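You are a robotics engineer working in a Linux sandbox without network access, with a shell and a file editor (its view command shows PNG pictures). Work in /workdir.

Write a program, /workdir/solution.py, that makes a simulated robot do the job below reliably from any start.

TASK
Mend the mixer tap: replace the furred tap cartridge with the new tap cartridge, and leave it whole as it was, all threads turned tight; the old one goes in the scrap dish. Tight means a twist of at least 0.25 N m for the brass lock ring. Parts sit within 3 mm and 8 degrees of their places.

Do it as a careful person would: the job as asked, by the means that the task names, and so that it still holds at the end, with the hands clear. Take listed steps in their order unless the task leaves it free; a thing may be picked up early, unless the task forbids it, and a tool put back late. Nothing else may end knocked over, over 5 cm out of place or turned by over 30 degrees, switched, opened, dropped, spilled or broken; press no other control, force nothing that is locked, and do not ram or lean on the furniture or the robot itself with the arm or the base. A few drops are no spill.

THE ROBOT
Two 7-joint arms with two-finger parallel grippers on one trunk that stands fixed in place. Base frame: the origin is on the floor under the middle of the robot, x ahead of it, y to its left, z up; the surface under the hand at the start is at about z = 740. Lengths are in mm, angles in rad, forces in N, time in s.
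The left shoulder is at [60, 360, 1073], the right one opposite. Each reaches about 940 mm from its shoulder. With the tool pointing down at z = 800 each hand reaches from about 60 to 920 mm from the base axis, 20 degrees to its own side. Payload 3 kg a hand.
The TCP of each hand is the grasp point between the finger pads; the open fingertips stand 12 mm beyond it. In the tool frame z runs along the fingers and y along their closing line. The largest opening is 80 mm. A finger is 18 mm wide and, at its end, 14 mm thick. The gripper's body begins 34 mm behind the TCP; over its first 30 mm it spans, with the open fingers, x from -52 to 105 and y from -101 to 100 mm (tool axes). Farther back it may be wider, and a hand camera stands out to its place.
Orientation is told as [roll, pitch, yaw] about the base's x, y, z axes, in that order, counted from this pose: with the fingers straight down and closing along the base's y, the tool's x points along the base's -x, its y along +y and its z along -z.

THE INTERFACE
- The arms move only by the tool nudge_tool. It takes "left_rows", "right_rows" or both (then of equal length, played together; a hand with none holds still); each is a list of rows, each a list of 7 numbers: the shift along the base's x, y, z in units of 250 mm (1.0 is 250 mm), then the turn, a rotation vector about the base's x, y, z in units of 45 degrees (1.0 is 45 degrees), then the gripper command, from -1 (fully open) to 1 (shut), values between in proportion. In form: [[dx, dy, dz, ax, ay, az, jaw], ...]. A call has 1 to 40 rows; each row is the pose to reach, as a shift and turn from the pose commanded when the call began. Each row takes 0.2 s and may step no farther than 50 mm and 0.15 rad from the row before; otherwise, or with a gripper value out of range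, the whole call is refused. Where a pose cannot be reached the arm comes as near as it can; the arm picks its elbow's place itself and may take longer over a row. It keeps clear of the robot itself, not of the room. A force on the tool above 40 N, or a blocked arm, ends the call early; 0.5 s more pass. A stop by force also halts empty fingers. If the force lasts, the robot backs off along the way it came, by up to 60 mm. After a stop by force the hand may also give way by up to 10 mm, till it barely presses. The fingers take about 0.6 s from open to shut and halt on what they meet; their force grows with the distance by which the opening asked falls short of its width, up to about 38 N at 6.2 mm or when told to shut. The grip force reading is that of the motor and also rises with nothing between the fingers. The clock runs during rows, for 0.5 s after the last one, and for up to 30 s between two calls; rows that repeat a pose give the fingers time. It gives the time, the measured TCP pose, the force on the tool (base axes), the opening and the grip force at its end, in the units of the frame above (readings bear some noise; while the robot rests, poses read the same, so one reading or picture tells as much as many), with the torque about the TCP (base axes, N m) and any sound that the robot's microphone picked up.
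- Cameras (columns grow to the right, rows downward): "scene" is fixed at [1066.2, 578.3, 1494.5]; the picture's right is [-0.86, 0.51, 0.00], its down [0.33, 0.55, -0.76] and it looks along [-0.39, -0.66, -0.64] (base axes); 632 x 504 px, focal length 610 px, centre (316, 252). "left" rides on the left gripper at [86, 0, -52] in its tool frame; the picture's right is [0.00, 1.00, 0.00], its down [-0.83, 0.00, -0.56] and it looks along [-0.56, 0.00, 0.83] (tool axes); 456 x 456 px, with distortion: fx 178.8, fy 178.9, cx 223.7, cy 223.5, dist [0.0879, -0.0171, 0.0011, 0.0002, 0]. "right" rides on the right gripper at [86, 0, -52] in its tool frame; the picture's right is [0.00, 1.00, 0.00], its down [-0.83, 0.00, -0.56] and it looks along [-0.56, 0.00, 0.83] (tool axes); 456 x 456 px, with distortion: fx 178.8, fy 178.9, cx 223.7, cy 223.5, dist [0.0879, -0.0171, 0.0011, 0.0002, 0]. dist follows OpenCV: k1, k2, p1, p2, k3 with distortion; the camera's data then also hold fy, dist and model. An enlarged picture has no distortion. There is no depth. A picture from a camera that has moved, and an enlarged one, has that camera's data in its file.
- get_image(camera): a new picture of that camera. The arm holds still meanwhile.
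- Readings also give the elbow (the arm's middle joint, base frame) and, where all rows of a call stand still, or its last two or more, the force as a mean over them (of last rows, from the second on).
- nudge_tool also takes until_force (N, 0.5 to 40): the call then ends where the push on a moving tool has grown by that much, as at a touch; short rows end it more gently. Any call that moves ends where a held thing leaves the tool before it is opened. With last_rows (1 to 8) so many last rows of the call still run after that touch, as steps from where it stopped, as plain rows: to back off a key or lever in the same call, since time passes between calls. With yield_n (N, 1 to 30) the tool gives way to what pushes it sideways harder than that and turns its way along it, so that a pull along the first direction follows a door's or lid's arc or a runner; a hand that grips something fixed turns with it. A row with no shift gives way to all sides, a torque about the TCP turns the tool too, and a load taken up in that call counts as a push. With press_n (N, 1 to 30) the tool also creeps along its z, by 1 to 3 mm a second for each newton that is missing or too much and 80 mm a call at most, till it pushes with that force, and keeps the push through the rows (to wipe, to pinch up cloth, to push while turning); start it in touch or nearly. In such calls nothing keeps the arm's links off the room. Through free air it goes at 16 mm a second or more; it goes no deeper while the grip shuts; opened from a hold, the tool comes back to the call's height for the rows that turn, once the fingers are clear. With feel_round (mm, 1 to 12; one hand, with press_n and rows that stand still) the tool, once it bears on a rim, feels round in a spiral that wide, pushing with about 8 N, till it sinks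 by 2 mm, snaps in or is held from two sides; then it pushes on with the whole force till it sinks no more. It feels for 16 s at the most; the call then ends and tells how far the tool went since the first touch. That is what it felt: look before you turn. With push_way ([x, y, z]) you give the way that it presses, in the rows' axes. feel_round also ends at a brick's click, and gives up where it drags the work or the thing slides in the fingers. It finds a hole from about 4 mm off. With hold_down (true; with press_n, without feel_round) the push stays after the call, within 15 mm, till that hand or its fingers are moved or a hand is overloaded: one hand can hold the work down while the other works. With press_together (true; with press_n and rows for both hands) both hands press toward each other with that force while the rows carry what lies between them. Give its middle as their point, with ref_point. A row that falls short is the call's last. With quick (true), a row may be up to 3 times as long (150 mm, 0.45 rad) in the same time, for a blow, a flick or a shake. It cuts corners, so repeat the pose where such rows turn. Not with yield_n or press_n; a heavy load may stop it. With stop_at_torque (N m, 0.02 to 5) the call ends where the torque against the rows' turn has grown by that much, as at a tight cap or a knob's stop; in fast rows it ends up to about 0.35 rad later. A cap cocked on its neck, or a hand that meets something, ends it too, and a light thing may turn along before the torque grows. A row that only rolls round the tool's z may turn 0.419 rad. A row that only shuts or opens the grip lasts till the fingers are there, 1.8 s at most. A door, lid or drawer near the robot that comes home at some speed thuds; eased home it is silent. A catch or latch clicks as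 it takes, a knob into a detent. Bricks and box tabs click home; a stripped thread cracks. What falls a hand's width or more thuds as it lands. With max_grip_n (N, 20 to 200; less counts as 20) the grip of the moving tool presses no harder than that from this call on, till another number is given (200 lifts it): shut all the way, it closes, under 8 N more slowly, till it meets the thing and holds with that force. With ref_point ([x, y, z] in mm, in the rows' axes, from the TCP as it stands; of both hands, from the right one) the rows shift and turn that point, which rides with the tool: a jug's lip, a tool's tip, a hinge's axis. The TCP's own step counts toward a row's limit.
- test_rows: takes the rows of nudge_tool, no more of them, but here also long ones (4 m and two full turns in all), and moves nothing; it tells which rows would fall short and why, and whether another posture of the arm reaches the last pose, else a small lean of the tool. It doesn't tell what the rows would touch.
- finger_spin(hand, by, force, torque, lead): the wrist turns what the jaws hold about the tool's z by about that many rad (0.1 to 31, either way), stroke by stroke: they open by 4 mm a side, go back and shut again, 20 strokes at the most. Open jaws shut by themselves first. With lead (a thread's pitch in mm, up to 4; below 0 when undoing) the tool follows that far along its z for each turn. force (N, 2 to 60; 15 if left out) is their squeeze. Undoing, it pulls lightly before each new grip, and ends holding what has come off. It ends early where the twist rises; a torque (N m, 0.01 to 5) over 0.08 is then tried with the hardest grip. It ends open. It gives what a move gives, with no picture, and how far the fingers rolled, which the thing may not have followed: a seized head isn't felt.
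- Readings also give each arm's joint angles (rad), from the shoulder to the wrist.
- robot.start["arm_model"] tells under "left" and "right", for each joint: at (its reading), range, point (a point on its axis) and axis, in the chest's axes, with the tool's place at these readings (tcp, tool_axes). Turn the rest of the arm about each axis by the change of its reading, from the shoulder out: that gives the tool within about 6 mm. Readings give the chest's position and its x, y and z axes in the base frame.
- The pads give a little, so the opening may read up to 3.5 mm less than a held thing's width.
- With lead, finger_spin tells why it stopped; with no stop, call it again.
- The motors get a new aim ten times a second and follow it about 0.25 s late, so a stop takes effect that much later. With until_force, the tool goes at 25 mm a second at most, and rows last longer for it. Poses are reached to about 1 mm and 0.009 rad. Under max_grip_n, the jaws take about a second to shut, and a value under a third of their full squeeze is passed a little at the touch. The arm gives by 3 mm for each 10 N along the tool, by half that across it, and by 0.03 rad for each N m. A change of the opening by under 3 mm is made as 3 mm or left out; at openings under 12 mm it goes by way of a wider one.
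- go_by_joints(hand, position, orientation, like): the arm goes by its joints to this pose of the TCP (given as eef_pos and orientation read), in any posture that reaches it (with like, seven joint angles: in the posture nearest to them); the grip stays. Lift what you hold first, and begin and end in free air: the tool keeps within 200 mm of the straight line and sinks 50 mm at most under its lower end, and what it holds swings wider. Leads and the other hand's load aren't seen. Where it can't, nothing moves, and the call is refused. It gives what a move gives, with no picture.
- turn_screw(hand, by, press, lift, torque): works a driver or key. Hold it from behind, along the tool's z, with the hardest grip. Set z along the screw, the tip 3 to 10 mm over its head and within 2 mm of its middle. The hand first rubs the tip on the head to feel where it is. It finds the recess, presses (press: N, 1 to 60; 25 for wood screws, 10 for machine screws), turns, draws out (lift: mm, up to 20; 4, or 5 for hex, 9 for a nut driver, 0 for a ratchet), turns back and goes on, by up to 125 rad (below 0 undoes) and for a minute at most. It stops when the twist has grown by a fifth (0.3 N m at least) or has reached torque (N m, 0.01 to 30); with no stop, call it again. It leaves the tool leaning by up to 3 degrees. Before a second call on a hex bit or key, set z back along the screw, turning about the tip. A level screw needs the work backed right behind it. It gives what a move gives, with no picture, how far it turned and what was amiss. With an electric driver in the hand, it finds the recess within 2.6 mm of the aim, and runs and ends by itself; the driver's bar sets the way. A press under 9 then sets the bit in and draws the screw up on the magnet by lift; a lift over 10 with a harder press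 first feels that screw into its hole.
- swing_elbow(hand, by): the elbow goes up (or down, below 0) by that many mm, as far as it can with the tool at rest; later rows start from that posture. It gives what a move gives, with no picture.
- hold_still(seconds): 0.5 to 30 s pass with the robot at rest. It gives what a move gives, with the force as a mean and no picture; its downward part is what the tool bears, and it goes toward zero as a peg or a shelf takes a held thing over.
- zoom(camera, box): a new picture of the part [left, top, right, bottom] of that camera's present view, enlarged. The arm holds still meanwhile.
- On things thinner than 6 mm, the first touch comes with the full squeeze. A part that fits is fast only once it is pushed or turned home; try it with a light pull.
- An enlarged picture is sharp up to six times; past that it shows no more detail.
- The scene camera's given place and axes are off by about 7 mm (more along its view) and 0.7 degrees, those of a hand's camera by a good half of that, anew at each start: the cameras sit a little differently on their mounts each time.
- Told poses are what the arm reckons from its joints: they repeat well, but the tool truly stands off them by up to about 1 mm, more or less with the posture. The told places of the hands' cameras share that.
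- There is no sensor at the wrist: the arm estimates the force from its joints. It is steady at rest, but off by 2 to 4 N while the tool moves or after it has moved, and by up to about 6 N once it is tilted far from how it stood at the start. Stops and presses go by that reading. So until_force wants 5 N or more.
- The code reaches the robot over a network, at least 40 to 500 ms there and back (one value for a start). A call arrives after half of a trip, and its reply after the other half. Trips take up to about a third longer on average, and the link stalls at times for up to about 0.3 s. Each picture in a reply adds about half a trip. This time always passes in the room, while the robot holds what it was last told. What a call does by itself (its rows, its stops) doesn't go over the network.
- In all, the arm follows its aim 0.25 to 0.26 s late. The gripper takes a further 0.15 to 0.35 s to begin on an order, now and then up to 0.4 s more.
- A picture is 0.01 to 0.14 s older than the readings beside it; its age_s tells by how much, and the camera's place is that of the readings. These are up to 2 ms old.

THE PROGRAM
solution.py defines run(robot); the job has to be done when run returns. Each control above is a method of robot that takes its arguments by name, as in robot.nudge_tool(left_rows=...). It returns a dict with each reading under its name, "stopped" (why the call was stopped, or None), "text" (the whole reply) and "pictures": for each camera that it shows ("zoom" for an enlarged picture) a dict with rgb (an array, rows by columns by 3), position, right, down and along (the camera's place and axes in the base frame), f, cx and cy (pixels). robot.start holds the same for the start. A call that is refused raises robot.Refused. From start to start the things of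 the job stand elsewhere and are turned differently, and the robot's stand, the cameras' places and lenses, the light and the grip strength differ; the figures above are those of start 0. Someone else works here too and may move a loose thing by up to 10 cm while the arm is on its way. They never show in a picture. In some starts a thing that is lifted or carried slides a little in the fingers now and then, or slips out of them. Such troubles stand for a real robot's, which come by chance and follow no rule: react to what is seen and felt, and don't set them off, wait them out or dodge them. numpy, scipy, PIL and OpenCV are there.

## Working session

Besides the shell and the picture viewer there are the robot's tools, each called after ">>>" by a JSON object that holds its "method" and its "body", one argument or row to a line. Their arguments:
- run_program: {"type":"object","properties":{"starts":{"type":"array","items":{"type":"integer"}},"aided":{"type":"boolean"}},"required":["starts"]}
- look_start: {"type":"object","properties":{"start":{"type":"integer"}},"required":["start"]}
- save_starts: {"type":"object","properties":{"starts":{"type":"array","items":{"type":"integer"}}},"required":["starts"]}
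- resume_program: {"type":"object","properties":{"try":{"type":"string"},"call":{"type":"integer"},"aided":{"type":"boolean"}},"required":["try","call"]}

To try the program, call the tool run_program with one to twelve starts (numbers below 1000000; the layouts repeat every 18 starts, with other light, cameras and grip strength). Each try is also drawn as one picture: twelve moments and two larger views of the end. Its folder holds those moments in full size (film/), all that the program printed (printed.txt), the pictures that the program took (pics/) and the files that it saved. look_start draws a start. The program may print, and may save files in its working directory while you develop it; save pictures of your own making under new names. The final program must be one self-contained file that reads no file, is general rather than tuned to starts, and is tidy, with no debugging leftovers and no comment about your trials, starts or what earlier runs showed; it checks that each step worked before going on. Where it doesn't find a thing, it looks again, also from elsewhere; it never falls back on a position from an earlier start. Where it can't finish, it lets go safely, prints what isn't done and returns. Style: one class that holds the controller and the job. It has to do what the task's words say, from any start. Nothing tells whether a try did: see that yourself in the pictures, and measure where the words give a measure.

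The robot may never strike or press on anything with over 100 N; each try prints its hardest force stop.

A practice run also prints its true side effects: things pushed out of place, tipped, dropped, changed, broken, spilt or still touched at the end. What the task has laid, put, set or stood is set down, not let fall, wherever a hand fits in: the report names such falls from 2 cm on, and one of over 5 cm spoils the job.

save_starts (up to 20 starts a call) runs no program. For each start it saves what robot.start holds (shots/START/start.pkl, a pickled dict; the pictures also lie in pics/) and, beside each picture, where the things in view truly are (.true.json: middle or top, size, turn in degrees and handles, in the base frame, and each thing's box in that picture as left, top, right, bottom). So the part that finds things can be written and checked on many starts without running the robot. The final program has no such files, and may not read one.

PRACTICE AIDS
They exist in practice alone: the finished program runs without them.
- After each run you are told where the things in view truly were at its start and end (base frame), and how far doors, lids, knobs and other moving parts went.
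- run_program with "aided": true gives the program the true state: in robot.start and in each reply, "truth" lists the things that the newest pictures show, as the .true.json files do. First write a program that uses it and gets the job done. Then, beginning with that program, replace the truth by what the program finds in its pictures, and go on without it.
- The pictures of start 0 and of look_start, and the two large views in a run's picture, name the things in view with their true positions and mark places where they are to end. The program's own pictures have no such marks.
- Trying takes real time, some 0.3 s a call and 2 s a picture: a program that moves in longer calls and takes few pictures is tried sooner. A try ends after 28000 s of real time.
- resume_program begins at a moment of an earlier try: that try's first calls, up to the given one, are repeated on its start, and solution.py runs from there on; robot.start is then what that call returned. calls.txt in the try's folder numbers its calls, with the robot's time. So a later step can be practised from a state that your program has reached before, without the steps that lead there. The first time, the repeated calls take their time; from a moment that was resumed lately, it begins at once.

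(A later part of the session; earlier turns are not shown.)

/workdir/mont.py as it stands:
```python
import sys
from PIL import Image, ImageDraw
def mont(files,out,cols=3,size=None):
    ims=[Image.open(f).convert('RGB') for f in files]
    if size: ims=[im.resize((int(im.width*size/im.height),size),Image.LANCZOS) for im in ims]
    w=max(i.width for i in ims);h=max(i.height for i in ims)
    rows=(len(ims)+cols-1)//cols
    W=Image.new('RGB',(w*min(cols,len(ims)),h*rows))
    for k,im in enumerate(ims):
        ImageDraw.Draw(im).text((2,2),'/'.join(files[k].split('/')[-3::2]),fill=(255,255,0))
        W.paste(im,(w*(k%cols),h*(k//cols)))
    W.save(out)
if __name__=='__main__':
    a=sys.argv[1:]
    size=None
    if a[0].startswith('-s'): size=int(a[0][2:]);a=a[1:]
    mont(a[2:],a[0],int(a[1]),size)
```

>>> {"method": "run_program", "body": {
  "starts": [6,16,10,8],
  "aided": true
}}

```text
start 6: the program crashed; ended at 6 s after 8 calls; force stops 0; side effects: none; picture: runs/014_start6/film.png
truly, at the start (base frame, mm): new tap cartridge middle [748.0, -164.0, 783.0], turned 36.0 degrees; chrome dome middle [774.0, 40.0, 877.0], turned 90.0 degrees; tap lever middle [801.0, 40.0, 910.0], turned 90.0 degrees; mixer scrap top [739.0, 205.0, 756.0], turned 90.0 degrees; mixer tap leaflet middle [548.0, 63.0, 873.0], turned 91.0 degrees; scrap dish middle [739.0, 205.0, 763.0], turned 90.0 degrees; teal t-shirt middle [693.0, -428.0, 776.0], its own corners (two of the hem, then the upper outer ends) [[689.0, -349.0, 745.0], [697.0, -421.0, 745.0], [595.0, -477.0, 745.0], [770.0, -373.0, 745.0]], the middle of its top edge [670.0, -512.0, 749.0], 21% lying open; ironing tray middle [684.0, -425.0, 755.0], turned 180.0 degrees
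truly, at the end (base frame, mm): new tap cartridge middle [748.0, -164.0, 783.0], turned 36.0 degrees; chrome dome middle [774.0, 40.0, 877.0], turned 90.0 degrees; tap lever middle [801.0, 40.0, 910.0], turned 90.0 degrees; mixer scrap top [739.0, 205.0, 756.0], turned 90.0 degrees; mixer tap body middle [802.0, 40.0, 813.0], turned 90.0 degrees; mixer tap leaflet middle [548.0, 63.0, 873.0], turned 91.0 degrees; tap mending board middle [809.0, 40.0, 746.0], turned 90.0 degrees; scrap dish middle [739.0, 205.0, 763.0], turned 90.0 degrees; teal t-shirt middle [693.0, -428.0, 776.0], its own corners (two of the hem, then the upper outer ends) [[689.0, -349.0, 745.0], [697.0, -421.0, 745.0], [595.0, -477.0, 745.0], [770.0, -373.0, 745.0]], the middle of its top edge [670.0, -512.0, 749.0], 21% lying open; ironing tray middle [684.0, -425.0, 755.0], turned 180.0 degrees
move t 3.3 pos [480.8, -449.8, 1119.8] ori [0.0, 0.002, 0.002] F [-0.2, -0.5, -1.0] T [0.04, -0.14, 0.08] w 80.0 g 0.1 el 1396.0 
move t 6.2 pos [764.6, 50.5, 1096.0] ori [0.0, 0.0, -0.002] F [-0.8, -0.1, 0.1] T [0.02, -0.01, -0.02] w 80.0 g 0.0 el 1174.1 
     ['left hand out of reach, approached as far as the arm can: row 9 (row 9: the arm is stretched; short by 14.0 mm and 0.0 rad)']
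Traceback (most recent call last):
  File "solution.py", line 78, in run
    x.move(h,[D[0],D[1],x.pose(h)[0][2]])
    ~~~~~~^^^^^^^^^^^^^^^^^^^^^^^^^^^^^^^
  File "solution.py", line 35, in move
    if 'out of reach' in s.last['text'] or 'passed its limit' in s.last['text'] or 'blocked' in s.last['text']: raise RuntimeError('abort')
                                                                                                                ^^^^^^^^^^^^^^^^^^^^^^^^^^^
RuntimeError: abort

start 16: the program crashed; ended at 13 s after 19 calls; force stops 0; side effects: none; picture: runs/014_start16/film.png
truly, at the start (base frame, mm): new tap cartridge middle [608.0, -194.0, 752.0], turned 166.0 degrees; chrome dome middle [674.0, 90.0, 877.0], turned 90.0 degrees; tap lever middle [701.0, 90.0, 910.0], turned 90.0 degrees; mixer scrap top [639.0, 255.0, 756.0], turned 90.0 degrees; mixer tap leaflet middle [442.0, 52.0, 873.0], turned 87.0 degrees; scrap dish middle [639.0, 255.0, 763.0], turned 90.0 degrees; teal t-shirt middle [593.0, -378.0, 776.0], its own corners (two of the hem, then the upper outer ends) [[589.0, -299.0, 745.0], [597.0, -371.0, 745.0], [495.0, -427.0, 745.0], [670.0, -323.0, 745.0]], the middle of its top edge [570.0, -462.0, 749.0], 21% lying open; mixer tap body middle [702.0, 90.0, 813.0], turned 90.0 degrees
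truly, at the end (base frame, mm): new tap cartridge middle [608.0, -194.0, 752.0], turned 166.0 degrees; chrome dome middle [674.0, 90.0, 877.0], turned 90.0 degrees; tap lever middle [701.0, 90.0, 910.0], turned 90.0 degrees; mixer scrap top [639.0, 255.0, 756.0], turned 90.0 degrees; mixer tap body middle [702.0, 90.0, 813.0], turned 90.0 degrees; tap mending board middle [709.0, 90.0, 746.0], turned 90.0 degrees; scrap dish middle [639.0, 255.0, 763.0], turned 90.0 degrees; mixer tap leaflet middle [442.0, 52.0, 873.0], turned 87.0 degrees; teal t-shirt middle [593.0, -378.0, 776.0], its own corners (two of the hem, then the upper outer ends) [[589.0, -299.0, 745.0], [597.0, -371.0, 745.0], [495.0, -427.0, 745.0], [670.0, -323.0, 745.0]], the middle of its top edge [570.0, -462.0, 749.0], 21% lying open; ironing tray middle [584.0, -375.0, 755.0], turned 180.0 degrees
move t 2.8 pos [480.3, -450.1, 1120.1] ori [0.003, 0.002, 0.0] F [0.5, 2.1, 0.7] T [-0.29, 0.03, 0.0] w 80.0 g 0.1 el 1396.0 
move t 5.0 pos [674.0, 89.4, 1114.0] ori [0.003, 0.0, -0.002] F [-2.5, 0.9, -1.1] T [-0.05, -0.31, -0.1] w 80.0 g 0.0 el 1337.1 
move t 6.2 pos [673.5, 90.1, 1000.7] ori [0.002, -0.002, -0.003] F [-2.1, 0.7, -0.3] T [0.0, -0.48, -0.13] w 80.0 g 0.0 el 1324.1 
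move t 7.3 pos [674.4, 89.6, 960.5] ori [0.002, -0.002, -0.003] F [-1.1, 0.3, -1.4] T [-0.07, 0.08, -0.05] w 80.0 g 0.1 el 1314.0 
move t 8.2 pos [673.8, 89.9, 960.2] ori [0.002, -0.002, -0.003] F [-0.7, 0.1, -1.6] T [-0.03, 0.05, -0.08] w 80.0 g 0.0 el 1314.0 
move t 10.0 pos [673.8, 90.1, 960.5] ori [-0.002, 0.004, 1.578] F [-0.9, 1.4, -2.0] T [-0.15, -0.17, -0.06] w 80.0 g 0.1 el 1316.0 
move t 13.4 pos [673.8, 91.5, 960.5] ori [0.003, 0.002, 2.301] F [-0.4, -1.0, -0.7] T [0.2, -0.13, -0.1] w 80.0 g 0.1 el 1087.8 
     ['left hand out of reach, approached as far as the arm can: row 2 (row 2: joint 7 at its end (1 is at the shoulder); short by 0.0 mm and 0.052 rad)']
Traceback (most recent call last):
  File "solution.py", line 84, in run
    x.move(h,None,Rz(a),astep=0.4 if a else 0.12)
    ~~~~~~^^^^^^^^^^^^^^^^^^^^^^^^^^^^^^^^^^^^^^^
  File "solution.py", line 35, in move
    if 'out of reach' in s.last['text'] or 'passed its limit' in s.last['text'] or 'blocked' in s.last['text']: raise RuntimeError('abort')
                                                                                                                ^^^^^^^^^^^^^^^^^^^^^^^^^^^
RuntimeError: abort

start 10: the program ran to its end; ended at 25 s after 32 calls; force stops 0; side effects: none; picture: runs/014_start10/film.png
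truly, at the start (base frame, mm): new tap cartridge middle [715.0, -218.0, 783.0], turned -38.0 degrees; chrome dome middle [724.0, -60.0, 877.0], turned 90.0 degrees; tap lever middle [751.0, -60.0, 910.0], turned 90.0 degrees; mixer scrap top [689.0, 105.0, 756.0], turned 90.0 degrees; mixer tap leaflet middle [494.0, -42.0, 873.0], turned 90.0 degrees; scrap dish middle [689.0, 105.0, 763.0], turned 90.0 degrees; teal t-shirt middle [643.0, -528.0, 776.0], its own corners (two of the hem, then the upper outer ends) [[639.0, -449.0, 745.0], [647.0, -521.0, 745.0], [545.0, -577.0, 745.0], [720.0, -473.0, 745.0]], the middle of its top edge [620.0, -612.0, 749.0], 21% lying open; ironing tray middle [634.0, -525.0, 755.0], turned 180.0 degrees
truly, at the end (base frame, mm): new tap cartridge middle [715.0, -218.0, 783.0], turned -38.0 degrees; chrome dome middle [724.0, -60.0, 877.0], turned 90.0 degrees; tap lever middle [751.0, -60.0, 910.0], turned 90.0 degrees; mixer scrap top [689.0, 105.0, 756.0], turned 90.0 degrees; mixer tap body middle [751.0, -60.0, 813.0], turned 90.0 degrees; tap mending board middle [759.0, -60.0, 746.0], turned 90.0 degrees; mixer tap leaflet middle [494.0, -42.0, 873.0], turned 90.0 degrees; teal t-shirt middle [643.0, -528.0, 776.0], its own corners (two of the hem, then the upper outer ends) [[639.0, -449.0, 745.0], [647.0, -521.0, 745.0], [545.0, -577.0, 745.0], [720.0, -473.0, 745.0]], the middle of its top edge [620.0, -612.0, 749.0], 21% lying open; ironing tray middle [634.0, -525.0, 755.0], turned 180.0 degrees; scrap dish middle [689.0, 105.0, 763.0], turned 90.0 degrees
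move t 3.1 pos [478.9, 450.0, 1119.6] ori [-0.002, 0.0, -0.002] F [-2.2, 0.4, 1.7] T [0.08, -0.2, -0.11] w 80.0 g 0.2 el 1395.1 
move t 5.6 pos [723.7, -60.3, 1097.7] ori [-0.002, 0.002, 0.0] F [-1.9, 0.2, 3.4] T [-0.05, -0.15, -0.07] w 80.0 g 0.1 el 1283.0 
move t 6.8 pos [724.1, -59.9, 1000.2] ori [0.0, 0.0, 0.0] F [-0.9, 2.0, 3.2] T [-0.17, 0.0, -0.09] w 80.0 g 0.1 el 1276.0 
move t 8.5 pos [724.0, -60.0, 959.5] ori [0.0, 0.0, 0.0] F [-0.2, 1.3, 0.5] T [-0.21, 0.03, 0.01] w 80.0 g 0.1 el 1267.1 
move t 10.3 pos [724.0, -60.0, 959.6] ori [0.0, 0.0, 0.0] F [0.1, 1.5, 0.4] T [-0.23, 0.07, 0.01] w 80.0 g 0.1 el 1267.1 
move t 12.0 pos [724.1, -59.7, 960.0] ori [0.003, 0.0, 1.579] F [-1.0, 2.0, 2.1] T [-0.43, 0.07, -0.12] w 80.0 g 0.0 el 1260.0 
move t 13.8 pos [724.5, -59.5, 959.4] ori [0.002, -0.002, -3.133] F [0.4, 2.3, 2.2] T [-0.3, 0.14, -0.02] w 80.0 g 0.1 el 1244.8 
move t 15.5 pos [724.2, -59.9, 959.6] ori [0.001, -0.002, 1.56] F [-1.6, 1.3, 3.0] T [-0.14, -0.13, 0.1] w 80.0 g 0.1 el 1259.9 
move t 16.9 pos [724.0, -59.7, 959.4] ori [0.0, 0.003, -0.009] F [0.7, 1.3, 3.8] T [-0.24, 0.11, -0.06] w 80.0 g 0.1 el 1267.1 
move t 18.3 pos [723.7, -60.4, 1099.6] ori [0.0, 0.004, -0.002] F [-0.4, 0.7, 1.4] T [-0.13, 0.07, -0.11] w 80.0 g 0.1 el 1284.0 
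move t 19.8 pos [714.7, -218.0, 1100.2] ori [0.004, 0.002, 0.0] F [-0.1, 1.6, 2.9] T [-0.22, 0.02, -0.07] w 80.0 g 0.1 el 1337.9 
move t 21.6 pos [714.8, -218.0, 870.7] ori [0.0, 0.002, -0.002] F [0.0, 2.4, 2.5] T [-0.39, 0.09, -0.07] w 80.0 g 0.2 el 1284.1 
move t 22.4 pos [715.0, -218.0, 869.8] ori [0.0, 0.004, -0.002] F [-0.3, 2.4, 2.2] T [-0.37, 0.03, -0.01] w 80.0 g 0.1 el 1283.1 
move t 23.8 pos [715.4, -218.3, 869.9] ori [-0.002, 0.002, 1.002] F [-0.8, 2.6, 0.1] T [-0.39, 0.01, 0.04] w 80.0 g 0.0 el 1280.0 
move t 25.1 pos [715.4, -218.1, 870.1] ori [0.003, -0.002, 2.011] F [-0.9, 2.3, 2.0] T [-0.32, 0.0, -0.04] w 80.0 g 0.0 el 1272.0

start 8: the program ran to its end; ended at 22 s after 32 calls; force stops 0; side effects: none; picture: runs/014_start8/film.png
truly, at the start (base frame, mm): new tap cartridge middle [708.0, -177.0, 783.0], turned -102.0 degrees; chrome dome middle [624.0, -60.0, 877.0], turned 90.0 degrees; tap lever middle [651.0, -60.0, 910.0], turned 90.0 degrees; mixer scrap top [589.0, 105.0, 756.0], turned 90.0 degrees; scrap dish middle [589.0, 105.0, 763.0], turned 90.0 degrees; mixer tap body middle [652.0, -60.0, 813.0], turned 90.0 degrees; mixer tap leaflet middle [402.0, -99.0, 873.0], turned 89.0 degrees; tap mending board middle [659.0, -60.0, 746.0], turned 90.0 degrees; teal t-shirt middle [543.0, -528.0, 776.0], its own corners (two of the hem, then the upper outer ends) [[539.0, -449.0, 745.0], [547.0, -521.0, 745.0], [445.0, -577.0, 745.0], [620.0, -473.0, 745.0]], the middle of its top edge [520.0, -612.0, 749.0], 21% lying open; ironing tray middle [534.0, -525.0, 755.0], turned 180.0 degrees
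truly, at the end (base frame, mm): new tap cartridge middle [708.0, -177.0, 783.0], turned -102.0 degrees; chrome dome middle [624.0, -60.0, 877.0], turned 90.0 degrees; tap lever middle [651.0, -60.0, 910.0], turned 90.0 degrees; mixer scrap top [589.0, 105.0, 756.0], turned 90.0 degrees; mixer tap body middle [652.0, -60.0, 813.0], turned 90.0 degrees; tap mending board middle [659.0, -60.0, 746.0], turned 90.0 degrees; mixer tap leaflet middle [402.0, -99.0, 873.0], turned 89.0 degrees; scrap dish middle [589.0, 105.0, 763.0], turned 90.0 degrees; teal t-shirt middle [543.0, -528.0, 776.0], its own corners (two of the hem, then the upper outer ends) [[539.0, -449.0, 745.0], [547.0, -521.0, 745.0], [445.0, -577.0, 745.0], [620.0, -473.0, 745.0]], the middle of its top edge [520.0, -612.0, 749.0], 21% lying open; ironing tray middle [534.0, -525.0, 755.0], turned 180.0 degrees
move t 3.0 pos [479.3, 450.2, 1119.5] ori [-0.002, -0.002, 0.0] F [-0.6, 2.5, -0.7] T [-0.24, -0.16, -0.06] w 79.9 g 0.0 el 1396.0 
move t 4.8 pos [623.9, -59.9, 1088.5] ori [-0.004, 0.0, 0.0] F [1.6, -1.7, 0.0] T [0.19, 0.11, -0.22] w 79.9 g 0.0 el 1356.1 
move t 6.0 pos [624.0, -59.6, 999.8] ori [0.0, 0.002, 0.0] F [1.7, -1.1, 1.1] T [-0.04, 0.11, 0.17] w 79.9 g 0.1 el 1343.1 
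move t 7.0 pos [624.1, -59.5, 960.5] ori [0.0, 0.0, 0.002] F [1.0, -0.4, -0.4] T [-0.05, -0.11, -0.16] w 79.9 g 0.0 el 1333.9 
move t 7.9 pos [623.7, -59.9, 960.3] ori [0.0, 0.0, 0.002] F [-0.6, 0.3, 0.7] T [-0.07, -0.17, -0.11] w 79.9 g 0.1 el 1333.9 
move t 9.5 pos [624.0, -60.0, 960.4] ori [-0.002, 0.004, 1.578] F [1.1, -0.5, -0.6] T [-0.07, 0.14, -0.07] w 79.9 g 0.0 el 1330.8 
move t 11.1 pos [623.6, -59.1, 960.2] ori [0.0, 0.001, -3.132] F [1.1, -1.6, 0.8] T [0.07, 0.01, -0.13] w 79.9 g 0.0 el 1324.0 
move t 12.7 pos [624.3, -59.7, 960.4] ori [0.003, 0.0, 1.566] F [0.1, -0.7, 0.4] T [-0.17, 0.05, -0.18] w 79.9 g 0.0 el 1331.2 
move t 14.0 pos [624.3, -59.7, 960.4] ori [-0.002, 0.002, -0.01] F [1.2, 0.3, 0.4] T [-0.18, 0.0, 0.05] w 79.9 g 0.0 el 1334.1 
move t 15.4 pos [623.8, -59.5, 1100.0] ori [-0.002, 0.002, -0.002] F [1.4, -0.9, -0.2] T [0.1, 0.14, -0.13] w 79.9 g 0.0 el 1357.0 
move t 16.8 pos [708.0, -177.0, 1099.9] ori [0.0, 0.003, -0.002] F [1.9, 1.2, 0.4] T [-0.15, 0.16, 0.0] w 79.9 g 0.1 el 1335.0 
move t 18.6 pos [707.8, -176.7, 870.3] ori [-0.002, 0.002, -0.002] F [2.5, 0.6, -0.6] T [-0.3, 0.12, -0.18] w 79.9 g 0.1 el 1281.9 
move t 19.4 pos [707.9, -176.9, 870.1] ori [-0.002, 0.002, -0.002] F [2.4, 0.2, -1.7] T [-0.29, 0.19, -0.14] w 79.9 g 0.0 el 1282.0 
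move t 20.6 pos [707.9, -176.6, 870.6] ori [0.0, 0.002, 1.003] F [1.4, 0.6, -0.2] T [-0.19, 0.16, -0.15] w 79.9 g 0.1 el 1278.9 
move t 21.9 pos [707.7, -177.0, 870.7] ori [-0.005, -0.002, 2.004] F [0.1, 0.3, 2.5] T [0.08, -0.01, -0.23] w 79.9 g 0.1 el 1274.0
```

```bash
cd /workdir; ls -d runs/*|tail -4; R=$(ls -d runs/*start16|tail -1); ls -l $R; python3 mont.py -s400 tmp/a.png 6 $R/pics/*zoom.png; stat -c '%y %n' runs/01[4-9]*/film.png
```

```text
runs/014_start10
runs/014_start16
runs/014_start6
runs/014_start8
total 996
-rw-r--r-- 1 agent agent    303 Jan  1  1970 calls.txt
drwxr-xr-x 2 agent agent   4096 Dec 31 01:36 film
-rw-r--r-- 1 agent agent 993512 Jan  1  1970 film.png
drwxr-xr-x 2 agent agent   4096 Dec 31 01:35 pics
-rw-r--r-- 1 agent agent   1793 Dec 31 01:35 printed.txt
-rw-r--r-- 1 agent agent   5198 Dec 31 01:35 solution.py
1970-01-01 00:00:00.000000000 +0000 runs/014_start10/film.png
1970-01-01 00:00:00.000000000 +0000 runs/014_start16/film.png
1970-01-01 00:00:00.000000000 +0000 runs/014_start6/film.png
1970-01-01 00:00:00.000000000 +0000 runs/014_start8/film.png
```

View /workdir/tmp/a.png

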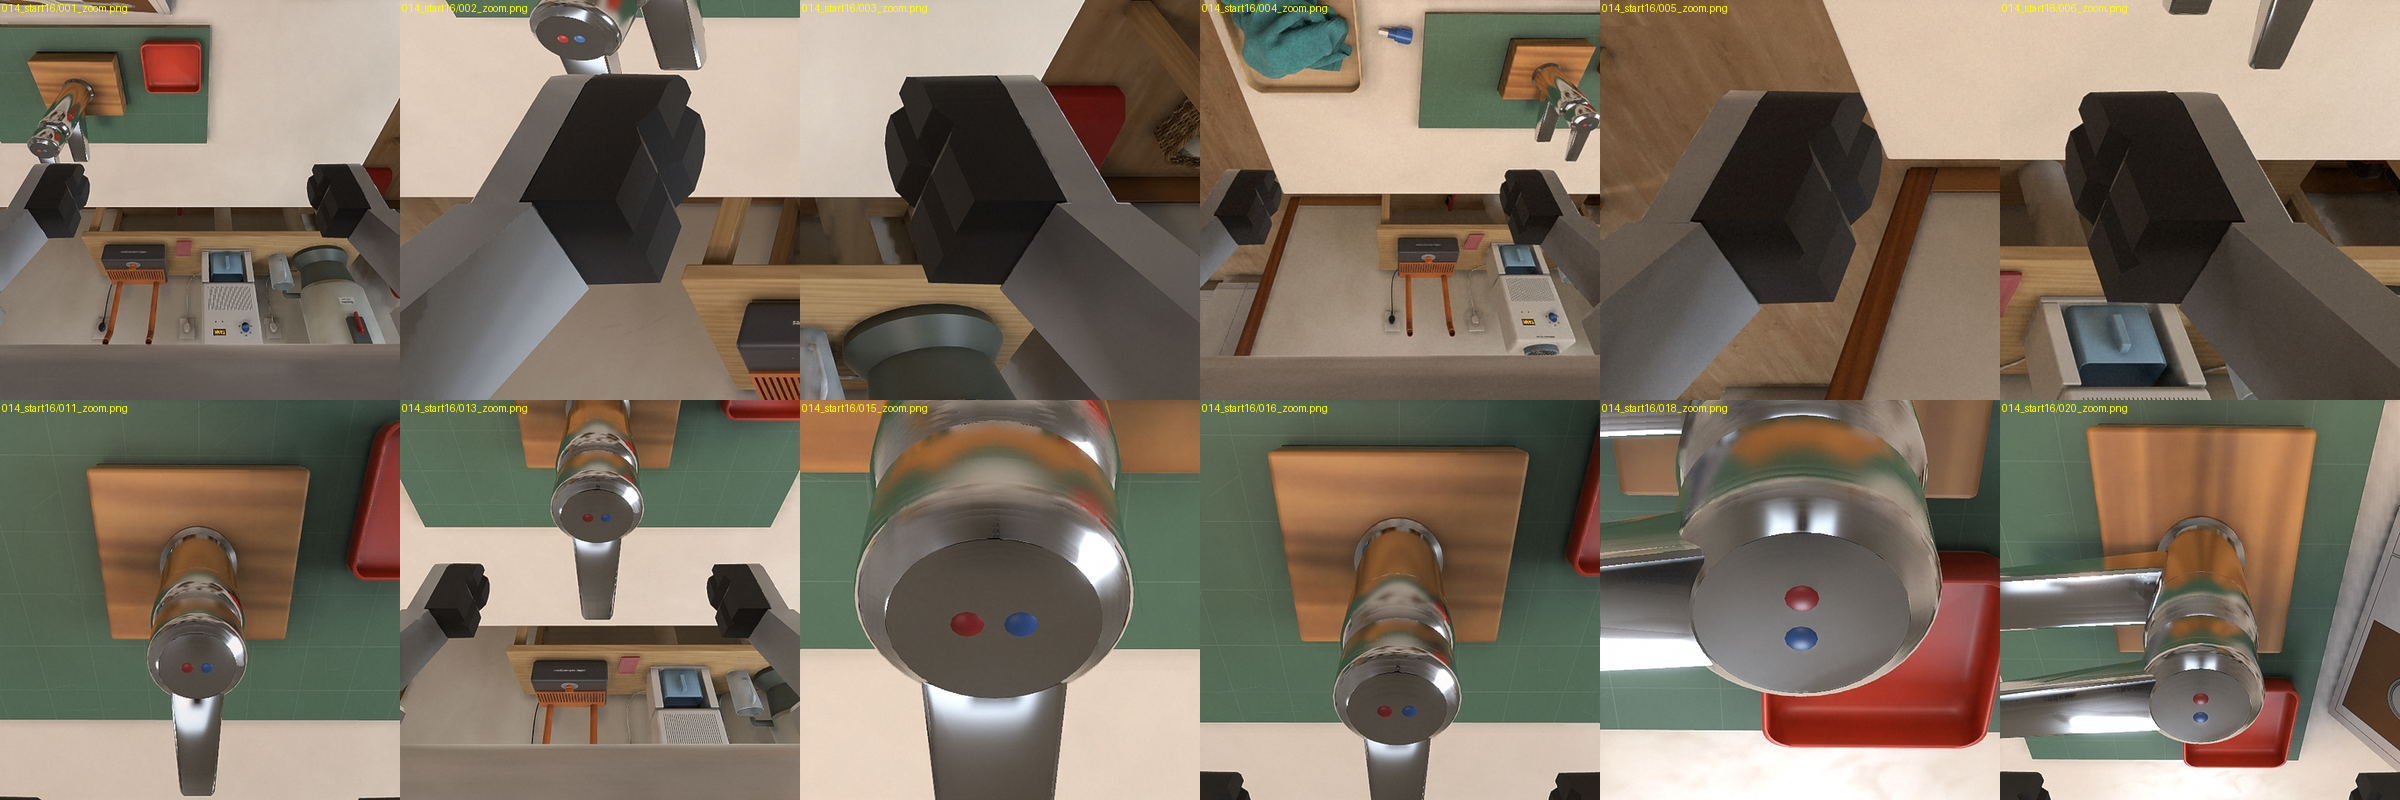

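```bash
cd /workdir; ls; cat lib.py; cat arm.py; cat mont.py; cat t1.py; ls runs; ls runs/014*
```

```text
arm.py
e1.py
e10.py
e2.py
e3.py
e4.py
e5.py
e6.py
e7.py
e8.py
e9.py
lib.py
mont.py
pics
runs
shots
solution.py
start0
t1.py
tmp
import numpy as np, cv2, json
from scipy.spatial.transform import Rotation as Rot
R0=np.diag([-1.,1.,-1.])
def project(cam,P):
    P=np.atleast_2d(np.asarray(P,float))-np.asarray(cam['position'])
    x=P@np.asarray(cam['right']);y=P@np.asarray(cam['down']);z=P@np.asarray(cam['along'])
    x=x/z;y=y/z
    if 'dist' in cam and cam['dist'] is not None:
        k1,k2,p1,p2,k3=cam['dist'];r2=x*x+y*y;g=1+k1*r2+k2*r2*r2+k3*r2**3
        x,y=x*g+2*p1*x*y+p2*(r2+2*x*x),y*g+p1*(r2+2*y*y)+2*p2*x*y
    return np.c_[cam['cx']+cam['f']*x,cam['cy']+cam.get('fy',cam['f'])*y]
class X:
    def __init__(s,robot):
        s.r=robot;s.last=robot.start;s.cmd={};s.jaw={'left':-1,'right':-1}
        for h in ('left','right'): s.cmd[h]=s.pose(h)
    def pose(s,h):
        return np.array(s.last[h+'_eef_pos'],float),Rot.from_euler('xyz',s.last[h+'_orientation']).as_matrix()
    def rep(s,h,tag=''):
        l=s.last
        print(tag,'t',l['time'],'pos',l[h+'_eef_pos'],'ori',l[h+'_orientation'],'F',l[h+'_ft_force'],'T',l[h+'_torque'],'w',l[h+'_gripper_width'],'g',l[h+'_grip_force'],'el',l[h+'_elbow'][2],(l['stopped'] or '')[:0])
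        ex=[t for t in l['text'].split('\n') if not t.startswith(('left_','right_','chest','time','right joints','left joints'))]
        if ex: print('    ',[e[:260] for e in ex])
    def move(s,h,p=None,R=None,jaw=None,step=40,astep=0.12,hold=0,**kw):
        p0,Q0=s.cmd[h]
        p=p0 if p is None else np.array(p,float);R=Q0 if R is None else R
        if jaw is not None: s.jaw[h]=jaw
        d=p-p0;w=Rot.from_matrix(R@Q0.T).as_rotvec()
        n=max(1,int(np.ceil(max(np.linalg.norm(d)/step,np.linalg.norm(w)/astep))))
        n=min(n,40-hold)
        rows=[[*(d*t/250),*(w*t/(np.pi/4)),s.jaw[h]] for t in list(np.arange(1,n+1)/n)+[1]*hold]
        rows=[[float(v) for v in r] for r in rows]
        s.last=s.r.nudge_tool(**{h+'_rows':rows},**kw)
        s.cmd[h]=(p,R) if not s.last['stopped'] and not kw.get('press_n') else s.pose(h)
        s.rep(h,'move')
        if 'out of reach' in s.last['text'] or 'passed its limit' in s.last['text'] or 'blocked' in s.last['text']: raise RuntimeError('abort')
        return s.last
    def zoomat(s,camname,P,half):
        cam=s.r.get_image(camera=camname)['pictures'][camname] if camname not in s.last['pictures'] else s.last['pictures'][camname]
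        u,v=project(cam,P)[0]
        H,W=cam['rgb'].shape[:2]
        u=min(max(u,half),W-half);v=min(max(v,half),H-half)
        return s.r.zoom(camera=camname,box=[int(u-half),int(v-half),int(u+half),int(v+half)])
    def truth(s,name,rep=None):
        t=(rep or s.last).get('truth')
        if isinstance(t,dict): t=t['things']
        for x in t:
            if x['name']==name: return x
def Rz(a): return Rot.from_euler('z',a).as_matrix()
def Ry(a): return Rot.from_euler('y',a).as_matrix()
def Rx(a): return Rot.from_euler('x',a).as_matrix()
def jw(w): return 1-2*w/80
def tr(robot,names=None,cam='scene'):
    r=robot.get_image(camera=cam)
    print('      ',[(t['name'][:9],t['centre'],t['yaw'],t['tilt'],t['foot_top_z']) for t in r['truth'] if t['name'] in (names or ('brass lock ring','mixer tap body','new tap cartridge','furred tap cartridge','chrome dome','tap lever'))])
def sync(x,h,up=25):
    p,R=x.cmd[h]
    x.move(h,p+[0,0,up],step=10)
    x.cmd[h]=(x.pose(h)[0],Rz(x.last[h+'_orientation'][2]))
import numpy as np, pickle
from scipy.spatial.transform import Rotation as Rot
R0=np.diag([-1.,1.,-1.])
class Arm:
    def __init__(s,start,h):
        m=start['arm_model'][h];c=np.array(start['chest position']);A=np.array(start['chest axes'])
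        s.at=np.array(m['at']);s.rng=np.array(m['range']);s.pt=np.array(m['point'])@A+c;s.ax=np.array(m['axis'])@A
        s.tcp=np.array(m['tcp'])@A+c;s.R=(np.array(m['tool_axes'])@A).T@R0
    def fk(s,q):
        R=np.eye(3);t=np.zeros(3);P=[];W=[]
        for i in range(7):
            p=R@s.pt[i]+t;w=R@s.ax[i];P.append(p);W.append(w)
            Q=Rot.from_rotvec(w/np.linalg.norm(w)*(q[i]-s.at[i])).as_matrix()
            R=Q@R;t=Q@(t-p)+p
        return R@s.tcp+t,R@s.R,np.array(P),np.array(W)
    def ik(s,q,p,R,n=60):
        q=np.array(q,float)
        for k in range(n):
            t,Q,P,W=s.fk(q)
            e=np.r_[(p-t)/300,Rot.from_matrix(R@Q.T).as_rotvec()]
            if np.linalg.norm(e)<1e-4: break
            J=np.vstack([np.cross(W,t-P).T/300,W.T])
            e=e*min(1,0.15/np.linalg.norm(e))
            q=np.clip(q+J.T@np.linalg.solve(J@J.T+1e-3*np.eye(6),e),s.rng[:,0],s.rng[:,1])
        return q,np.linalg.norm(s.fk(q)[0]-p)
if __name__=='__main__':
    st=pickle.load(open('shots/14/start.pkl','rb'))
    a=Arm(st,'right')
    np.set_printoptions(precision=3,suppress=True)
    print(a.fk([0.332, 0.78, 0.122, 1.415, -0.106, 0.953, 0.483])[:2])
    print(a.ik(a.at,np.array([723.6,-60.6,876.5]),np.eye(3)))
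    print(a.ik(a.at,np.array([784,-210,764]),np.eye(3)),[0.143, 1.019, 0.084, 1.292, -0.098])
    edge=np.array([[437-11,-295,1005],[437+11,125,1005]]);E=np.linspace(*edge,200)
    for p in ([784,-210,764],[723,-210,764],[706,32,840],[706,32,823],[707,31,813],[773,5,811],[724,-60,876]):
        q,e=a.ik(a.at,np.array(p,float),np.eye(3));t,Q,P,W=a.fk(q)
        S=np.linspace(P[3],P[4],100);d=np.linalg.norm(S[:,None]-E[None],axis=2)
        print(p,q,e,P[3].round(),P[4].round(),d.min().round(),np.unravel_index(d.argmin(),d.shape))
import sys
from PIL import Image, ImageDraw
def mont(files,out,cols=3,size=None):
    ims=[Image.open(f).convert('RGB') for f in files]
    if size: ims=[im.resize((int(im.width*size/im.height),size),Image.LANCZOS) for im in ims]
    w=max(i.width for i in ims);h=max(i.height for i in ims)
    rows=(len(ims)+cols-1)//cols
    W=Image.new('RGB',(w*min(cols,len(ims)),h*rows))
    for k,im in enumerate(ims):
        ImageDraw.Draw(im).text((2,2),'/'.join(files[k].split('/')[-3::2]),fill=(255,255,0))
        W.paste(im,(w*(k%cols),h*(k//cols)))
    W.save(out)
if __name__=='__main__':
    a=sys.argv[1:]
    size=None
    if a[0].startswith('-s'): size=int(a[0][2:]);a=a[1:]
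    mont(a[2:],a[0],int(a[1]),size)
from lib import *
import pickle
from PIL import Image
def truth(i):
    T={}
    for c in ['scene','left','right']:
        for t in json.load(open(f'shots/{i}/pics/000_{c}.true.json'))['things']: T[t['name']]=t
    return T
def hit(cam,uv,z):
    d=np.asarray(cam['along'])+np.asarray(cam['right'])*(uv[0]-cam['cx'])/cam['f']+np.asarray(cam['down'])*(uv[1]-cam['cy'])/cam['f']
    p=np.asarray(cam['position']);return p+d*(z-p[2])/d[2]
if __name__=='__main__':
    for i,pts in ((14,[((7,221),1005),((280,125),1005),((113,443),740),((343,297),740),((42,372),740)]),(3,[((191,54),1005),((492,76),1005),((200,255),740),((462,273),740)]),(10,[((379,144),1005),((548,218),1005),((471,377),740),((551,343),740)])):
        cam=pickle.load(open(f'shots/{i}/start.pkl','rb'))['pictures']['scene']
        print(i,truth(i)['mixer tap leaflet'])
        for uv,z in pts: print(hit(cam,uv,z).round())
002_start3
003_start14
004_start14
005_start14
006_start14
008_start14
009_start14
010_start14
011_start14
012_start14
013_start14
014_start10
014_start16
014_start6
014_start8
runs/014_start10:
calls.txt
data.pkl
film
film.png
pics
printed.txt
solution.py

runs/014_start16:
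calls.txt
film
film.png
pics
printed.txt
solution.py

runs/014_start6:
calls.txt
film
film.png
pics
printed.txt
solution.py

runs/014_start8:
calls.txt
data.pkl
film
film.png
pics
printed.txt
solution.py
```

```bash
cd /workdir; cat e10.py; ls runs/014_start10/pics | head -80; cat shots/0/pics/*scene.true.json | head -120
```

```text
import pickle
def run(robot):
    x=X(robot)
    D=np.array(x.truth('chrome dome')['centre']);C=np.array(x.truth('new tap cartridge')['centre'])
    out=[]
    def snap(h,tag,P=None,half=40,box=None):
        p,R=x.pose(h);T=R@R0
        cam=dict(position=p+T@[86,0,-52],right=T@[0,1,0],down=T@[-.8275,0,-.5615],along=T@[-.5615,0,.8275],**{k:robot.start['pictures'][h][k] for k in ('f','fy','cx','cy','dist')})
        if box is None:
            u,v=project(cam,P)[0];u=min(max(u,half),456-half);v=min(max(v,half),456-half)
            box=[int(u-half),int(v-half),int(u+half),int(v+half)]
        r=robot.zoom(camera=h,box=box)
        out.append(dict(h=h,tag=tag,pos=x.last[h+'_eef_pos'],ori=x.last[h+'_orientation'],w=x.last[h+'_gripper_width'],pic=r['pictures']['zoom'],D=D,C=C,box=box))
    h='left' if D[1]>0 else 'right';o='right' if h=='left' else 'left'
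    for k in (h,o):
        snap(k,'fingers',box=[84,180,364,456])
        snap(k,'fingerL',box=[70,265,170,365])
        snap(k,'fingerR',box=[278,265,378,365])
    x.move(o,[480,450*(1 if o=='left' else -1),1120])
    x.move(h,[D[0],D[1],x.pose(h)[0][2]])
    x.move(h,[D[0],D[1],1000])
    snap(h,'tapwide',[D[0],D[1],830],100)
    x.move(h,[D[0],D[1],960])
    snap(h,'fingers',box=[84,180,364,456])
    for a in (0,1.57,3.14):
        x.move(h,None,Rz(a),astep=0.4 if a else 0.12)
        snap(h,'tap',[D[0],D[1],915],45)
        snap(h,'tapwide',[D[0],D[1],830],100)
    x.move(h,None,Rz(1.57),astep=0.4)
    x.move(h,None,Rz(0),astep=0.4)
    x.move(h,[D[0],D[1],1100])
    if h=='left': x.move(h,[480,450,1120])
    h='right'
    x.move(h,[C[0],C[1],1100])
    x.move(h,[C[0],C[1],960 if C[0]<D[0]-60 and abs(C[1]-D[1])<260 else 870])
    for a in (0,1.0,2.0):
        x.move(h,None,Rz(a),astep=0.4 if a else 0.12)
        snap(h,'cart',C,40)
    pickle.dump(out,open('data.pkl','wb'))
000_left.json
000_left.png
000_right.json
000_right.png
000_scene.json
000_scene.png
001_zoom.json
001_zoom.png
002_zoom.json
002_zoom.png
003_zoom.json
003_zoom.png
004_zoom.json
004_zoom.png
005_zoom.json
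005_zoom.png
006_zoom.json
006_zoom.png
011_zoom.json
011_zoom.png
013_zoom.json
013_zoom.png
015_zoom.json
015_zoom.png
016_zoom.json
016_zoom.png
019_zoom.json
019_zoom.png
020_zoom.json
020_zoom.png
022_zoom.json
022_zoom.png
023_zoom.json
023_zoom.png
031_zoom.json
031_zoom.png
034_zoom.json
034_zoom.png
036_zoom.json
036_zoom.png
{"time_s": 0.0, "things": [{"name": "new tap cartridge", "centre": [690.0, -108.0, 783.0], "size": [29.0, 25.0, 62.0], "yaw": 7.0, "tilt": 0, "foot_top_z": [752.0, 814.0], "box": [292, 262, 307, 280]}, {"name": "chrome dome", "centre": [774.0, 40.0, 877.0], "size": [47.0, 47.0, 27.0], "yaw": 90.0, "tilt": 0, "foot_top_z": [863.0, 890.0], "box": [282, 303, 316, 328]}, {"name": "tap lever", "centre": [801.0, 40.0, 910.0], "size": [43.0, 96.0, 32.0], "yaw": 90.0, "tilt": 0, "foot_top_z": [894.0, 926.0], "box": [246, 279, 314, 311]}, {"name": "mixer scrap", "top": [739.0, 205.0, 756.0], "size": [94.0, 94.0], "yaw": 90.0}, {"name": "mixer tap leaflet", "centre": [548.0, 66.0, 873.0], "size": [420.0, 193.0, 265.0], "yaw": 87.0, "tilt": 0, "foot_top_z": [740.0, 1005.0], "box": [315, 124, 597, 451]}, {"name": "teal t-shirt", "centre": [693.0, -428.0, 776.0], "corners": [[793.0, -358.0, 747.0], [744.0, -327.0, 748.0], [575.0, -476.0, 752.0], [649.0, -527.0, 746.0]], "top_z": 855.0, "own_corners": [[689.0, -349.0, 745.0], [697.0, -421.0, 745.0], [595.0, -477.0, 745.0], [770.0, -373.0, 745.0]], "lies_open": 0.21, "neck": [670.0, -512.0, 749.0], "box": [178, 155, 269, 235]}]}
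```

```bash
cd /workdir; python3 mont.py tmp/m.png 4 $(ls runs/014_start10/pics/*zoom.png | head -16); python3 mont.py tmp/m2.png 3 shots/{0,1,2,3,4,5}/pics/000_scene.png; cat runs/014_start10/pics/013_zoom.json
```

```text
{"position": [638.3, -59.5, 1011.8], "right": [-0.0003, 1.0, 0.0007], "down": [0.827, -0.0001, 0.5622], "along": [0.5622, 0.0007, -0.827], "f": 304.8, "cx": 227.5, "cy": 89.3, "age_s": 0.036}
```

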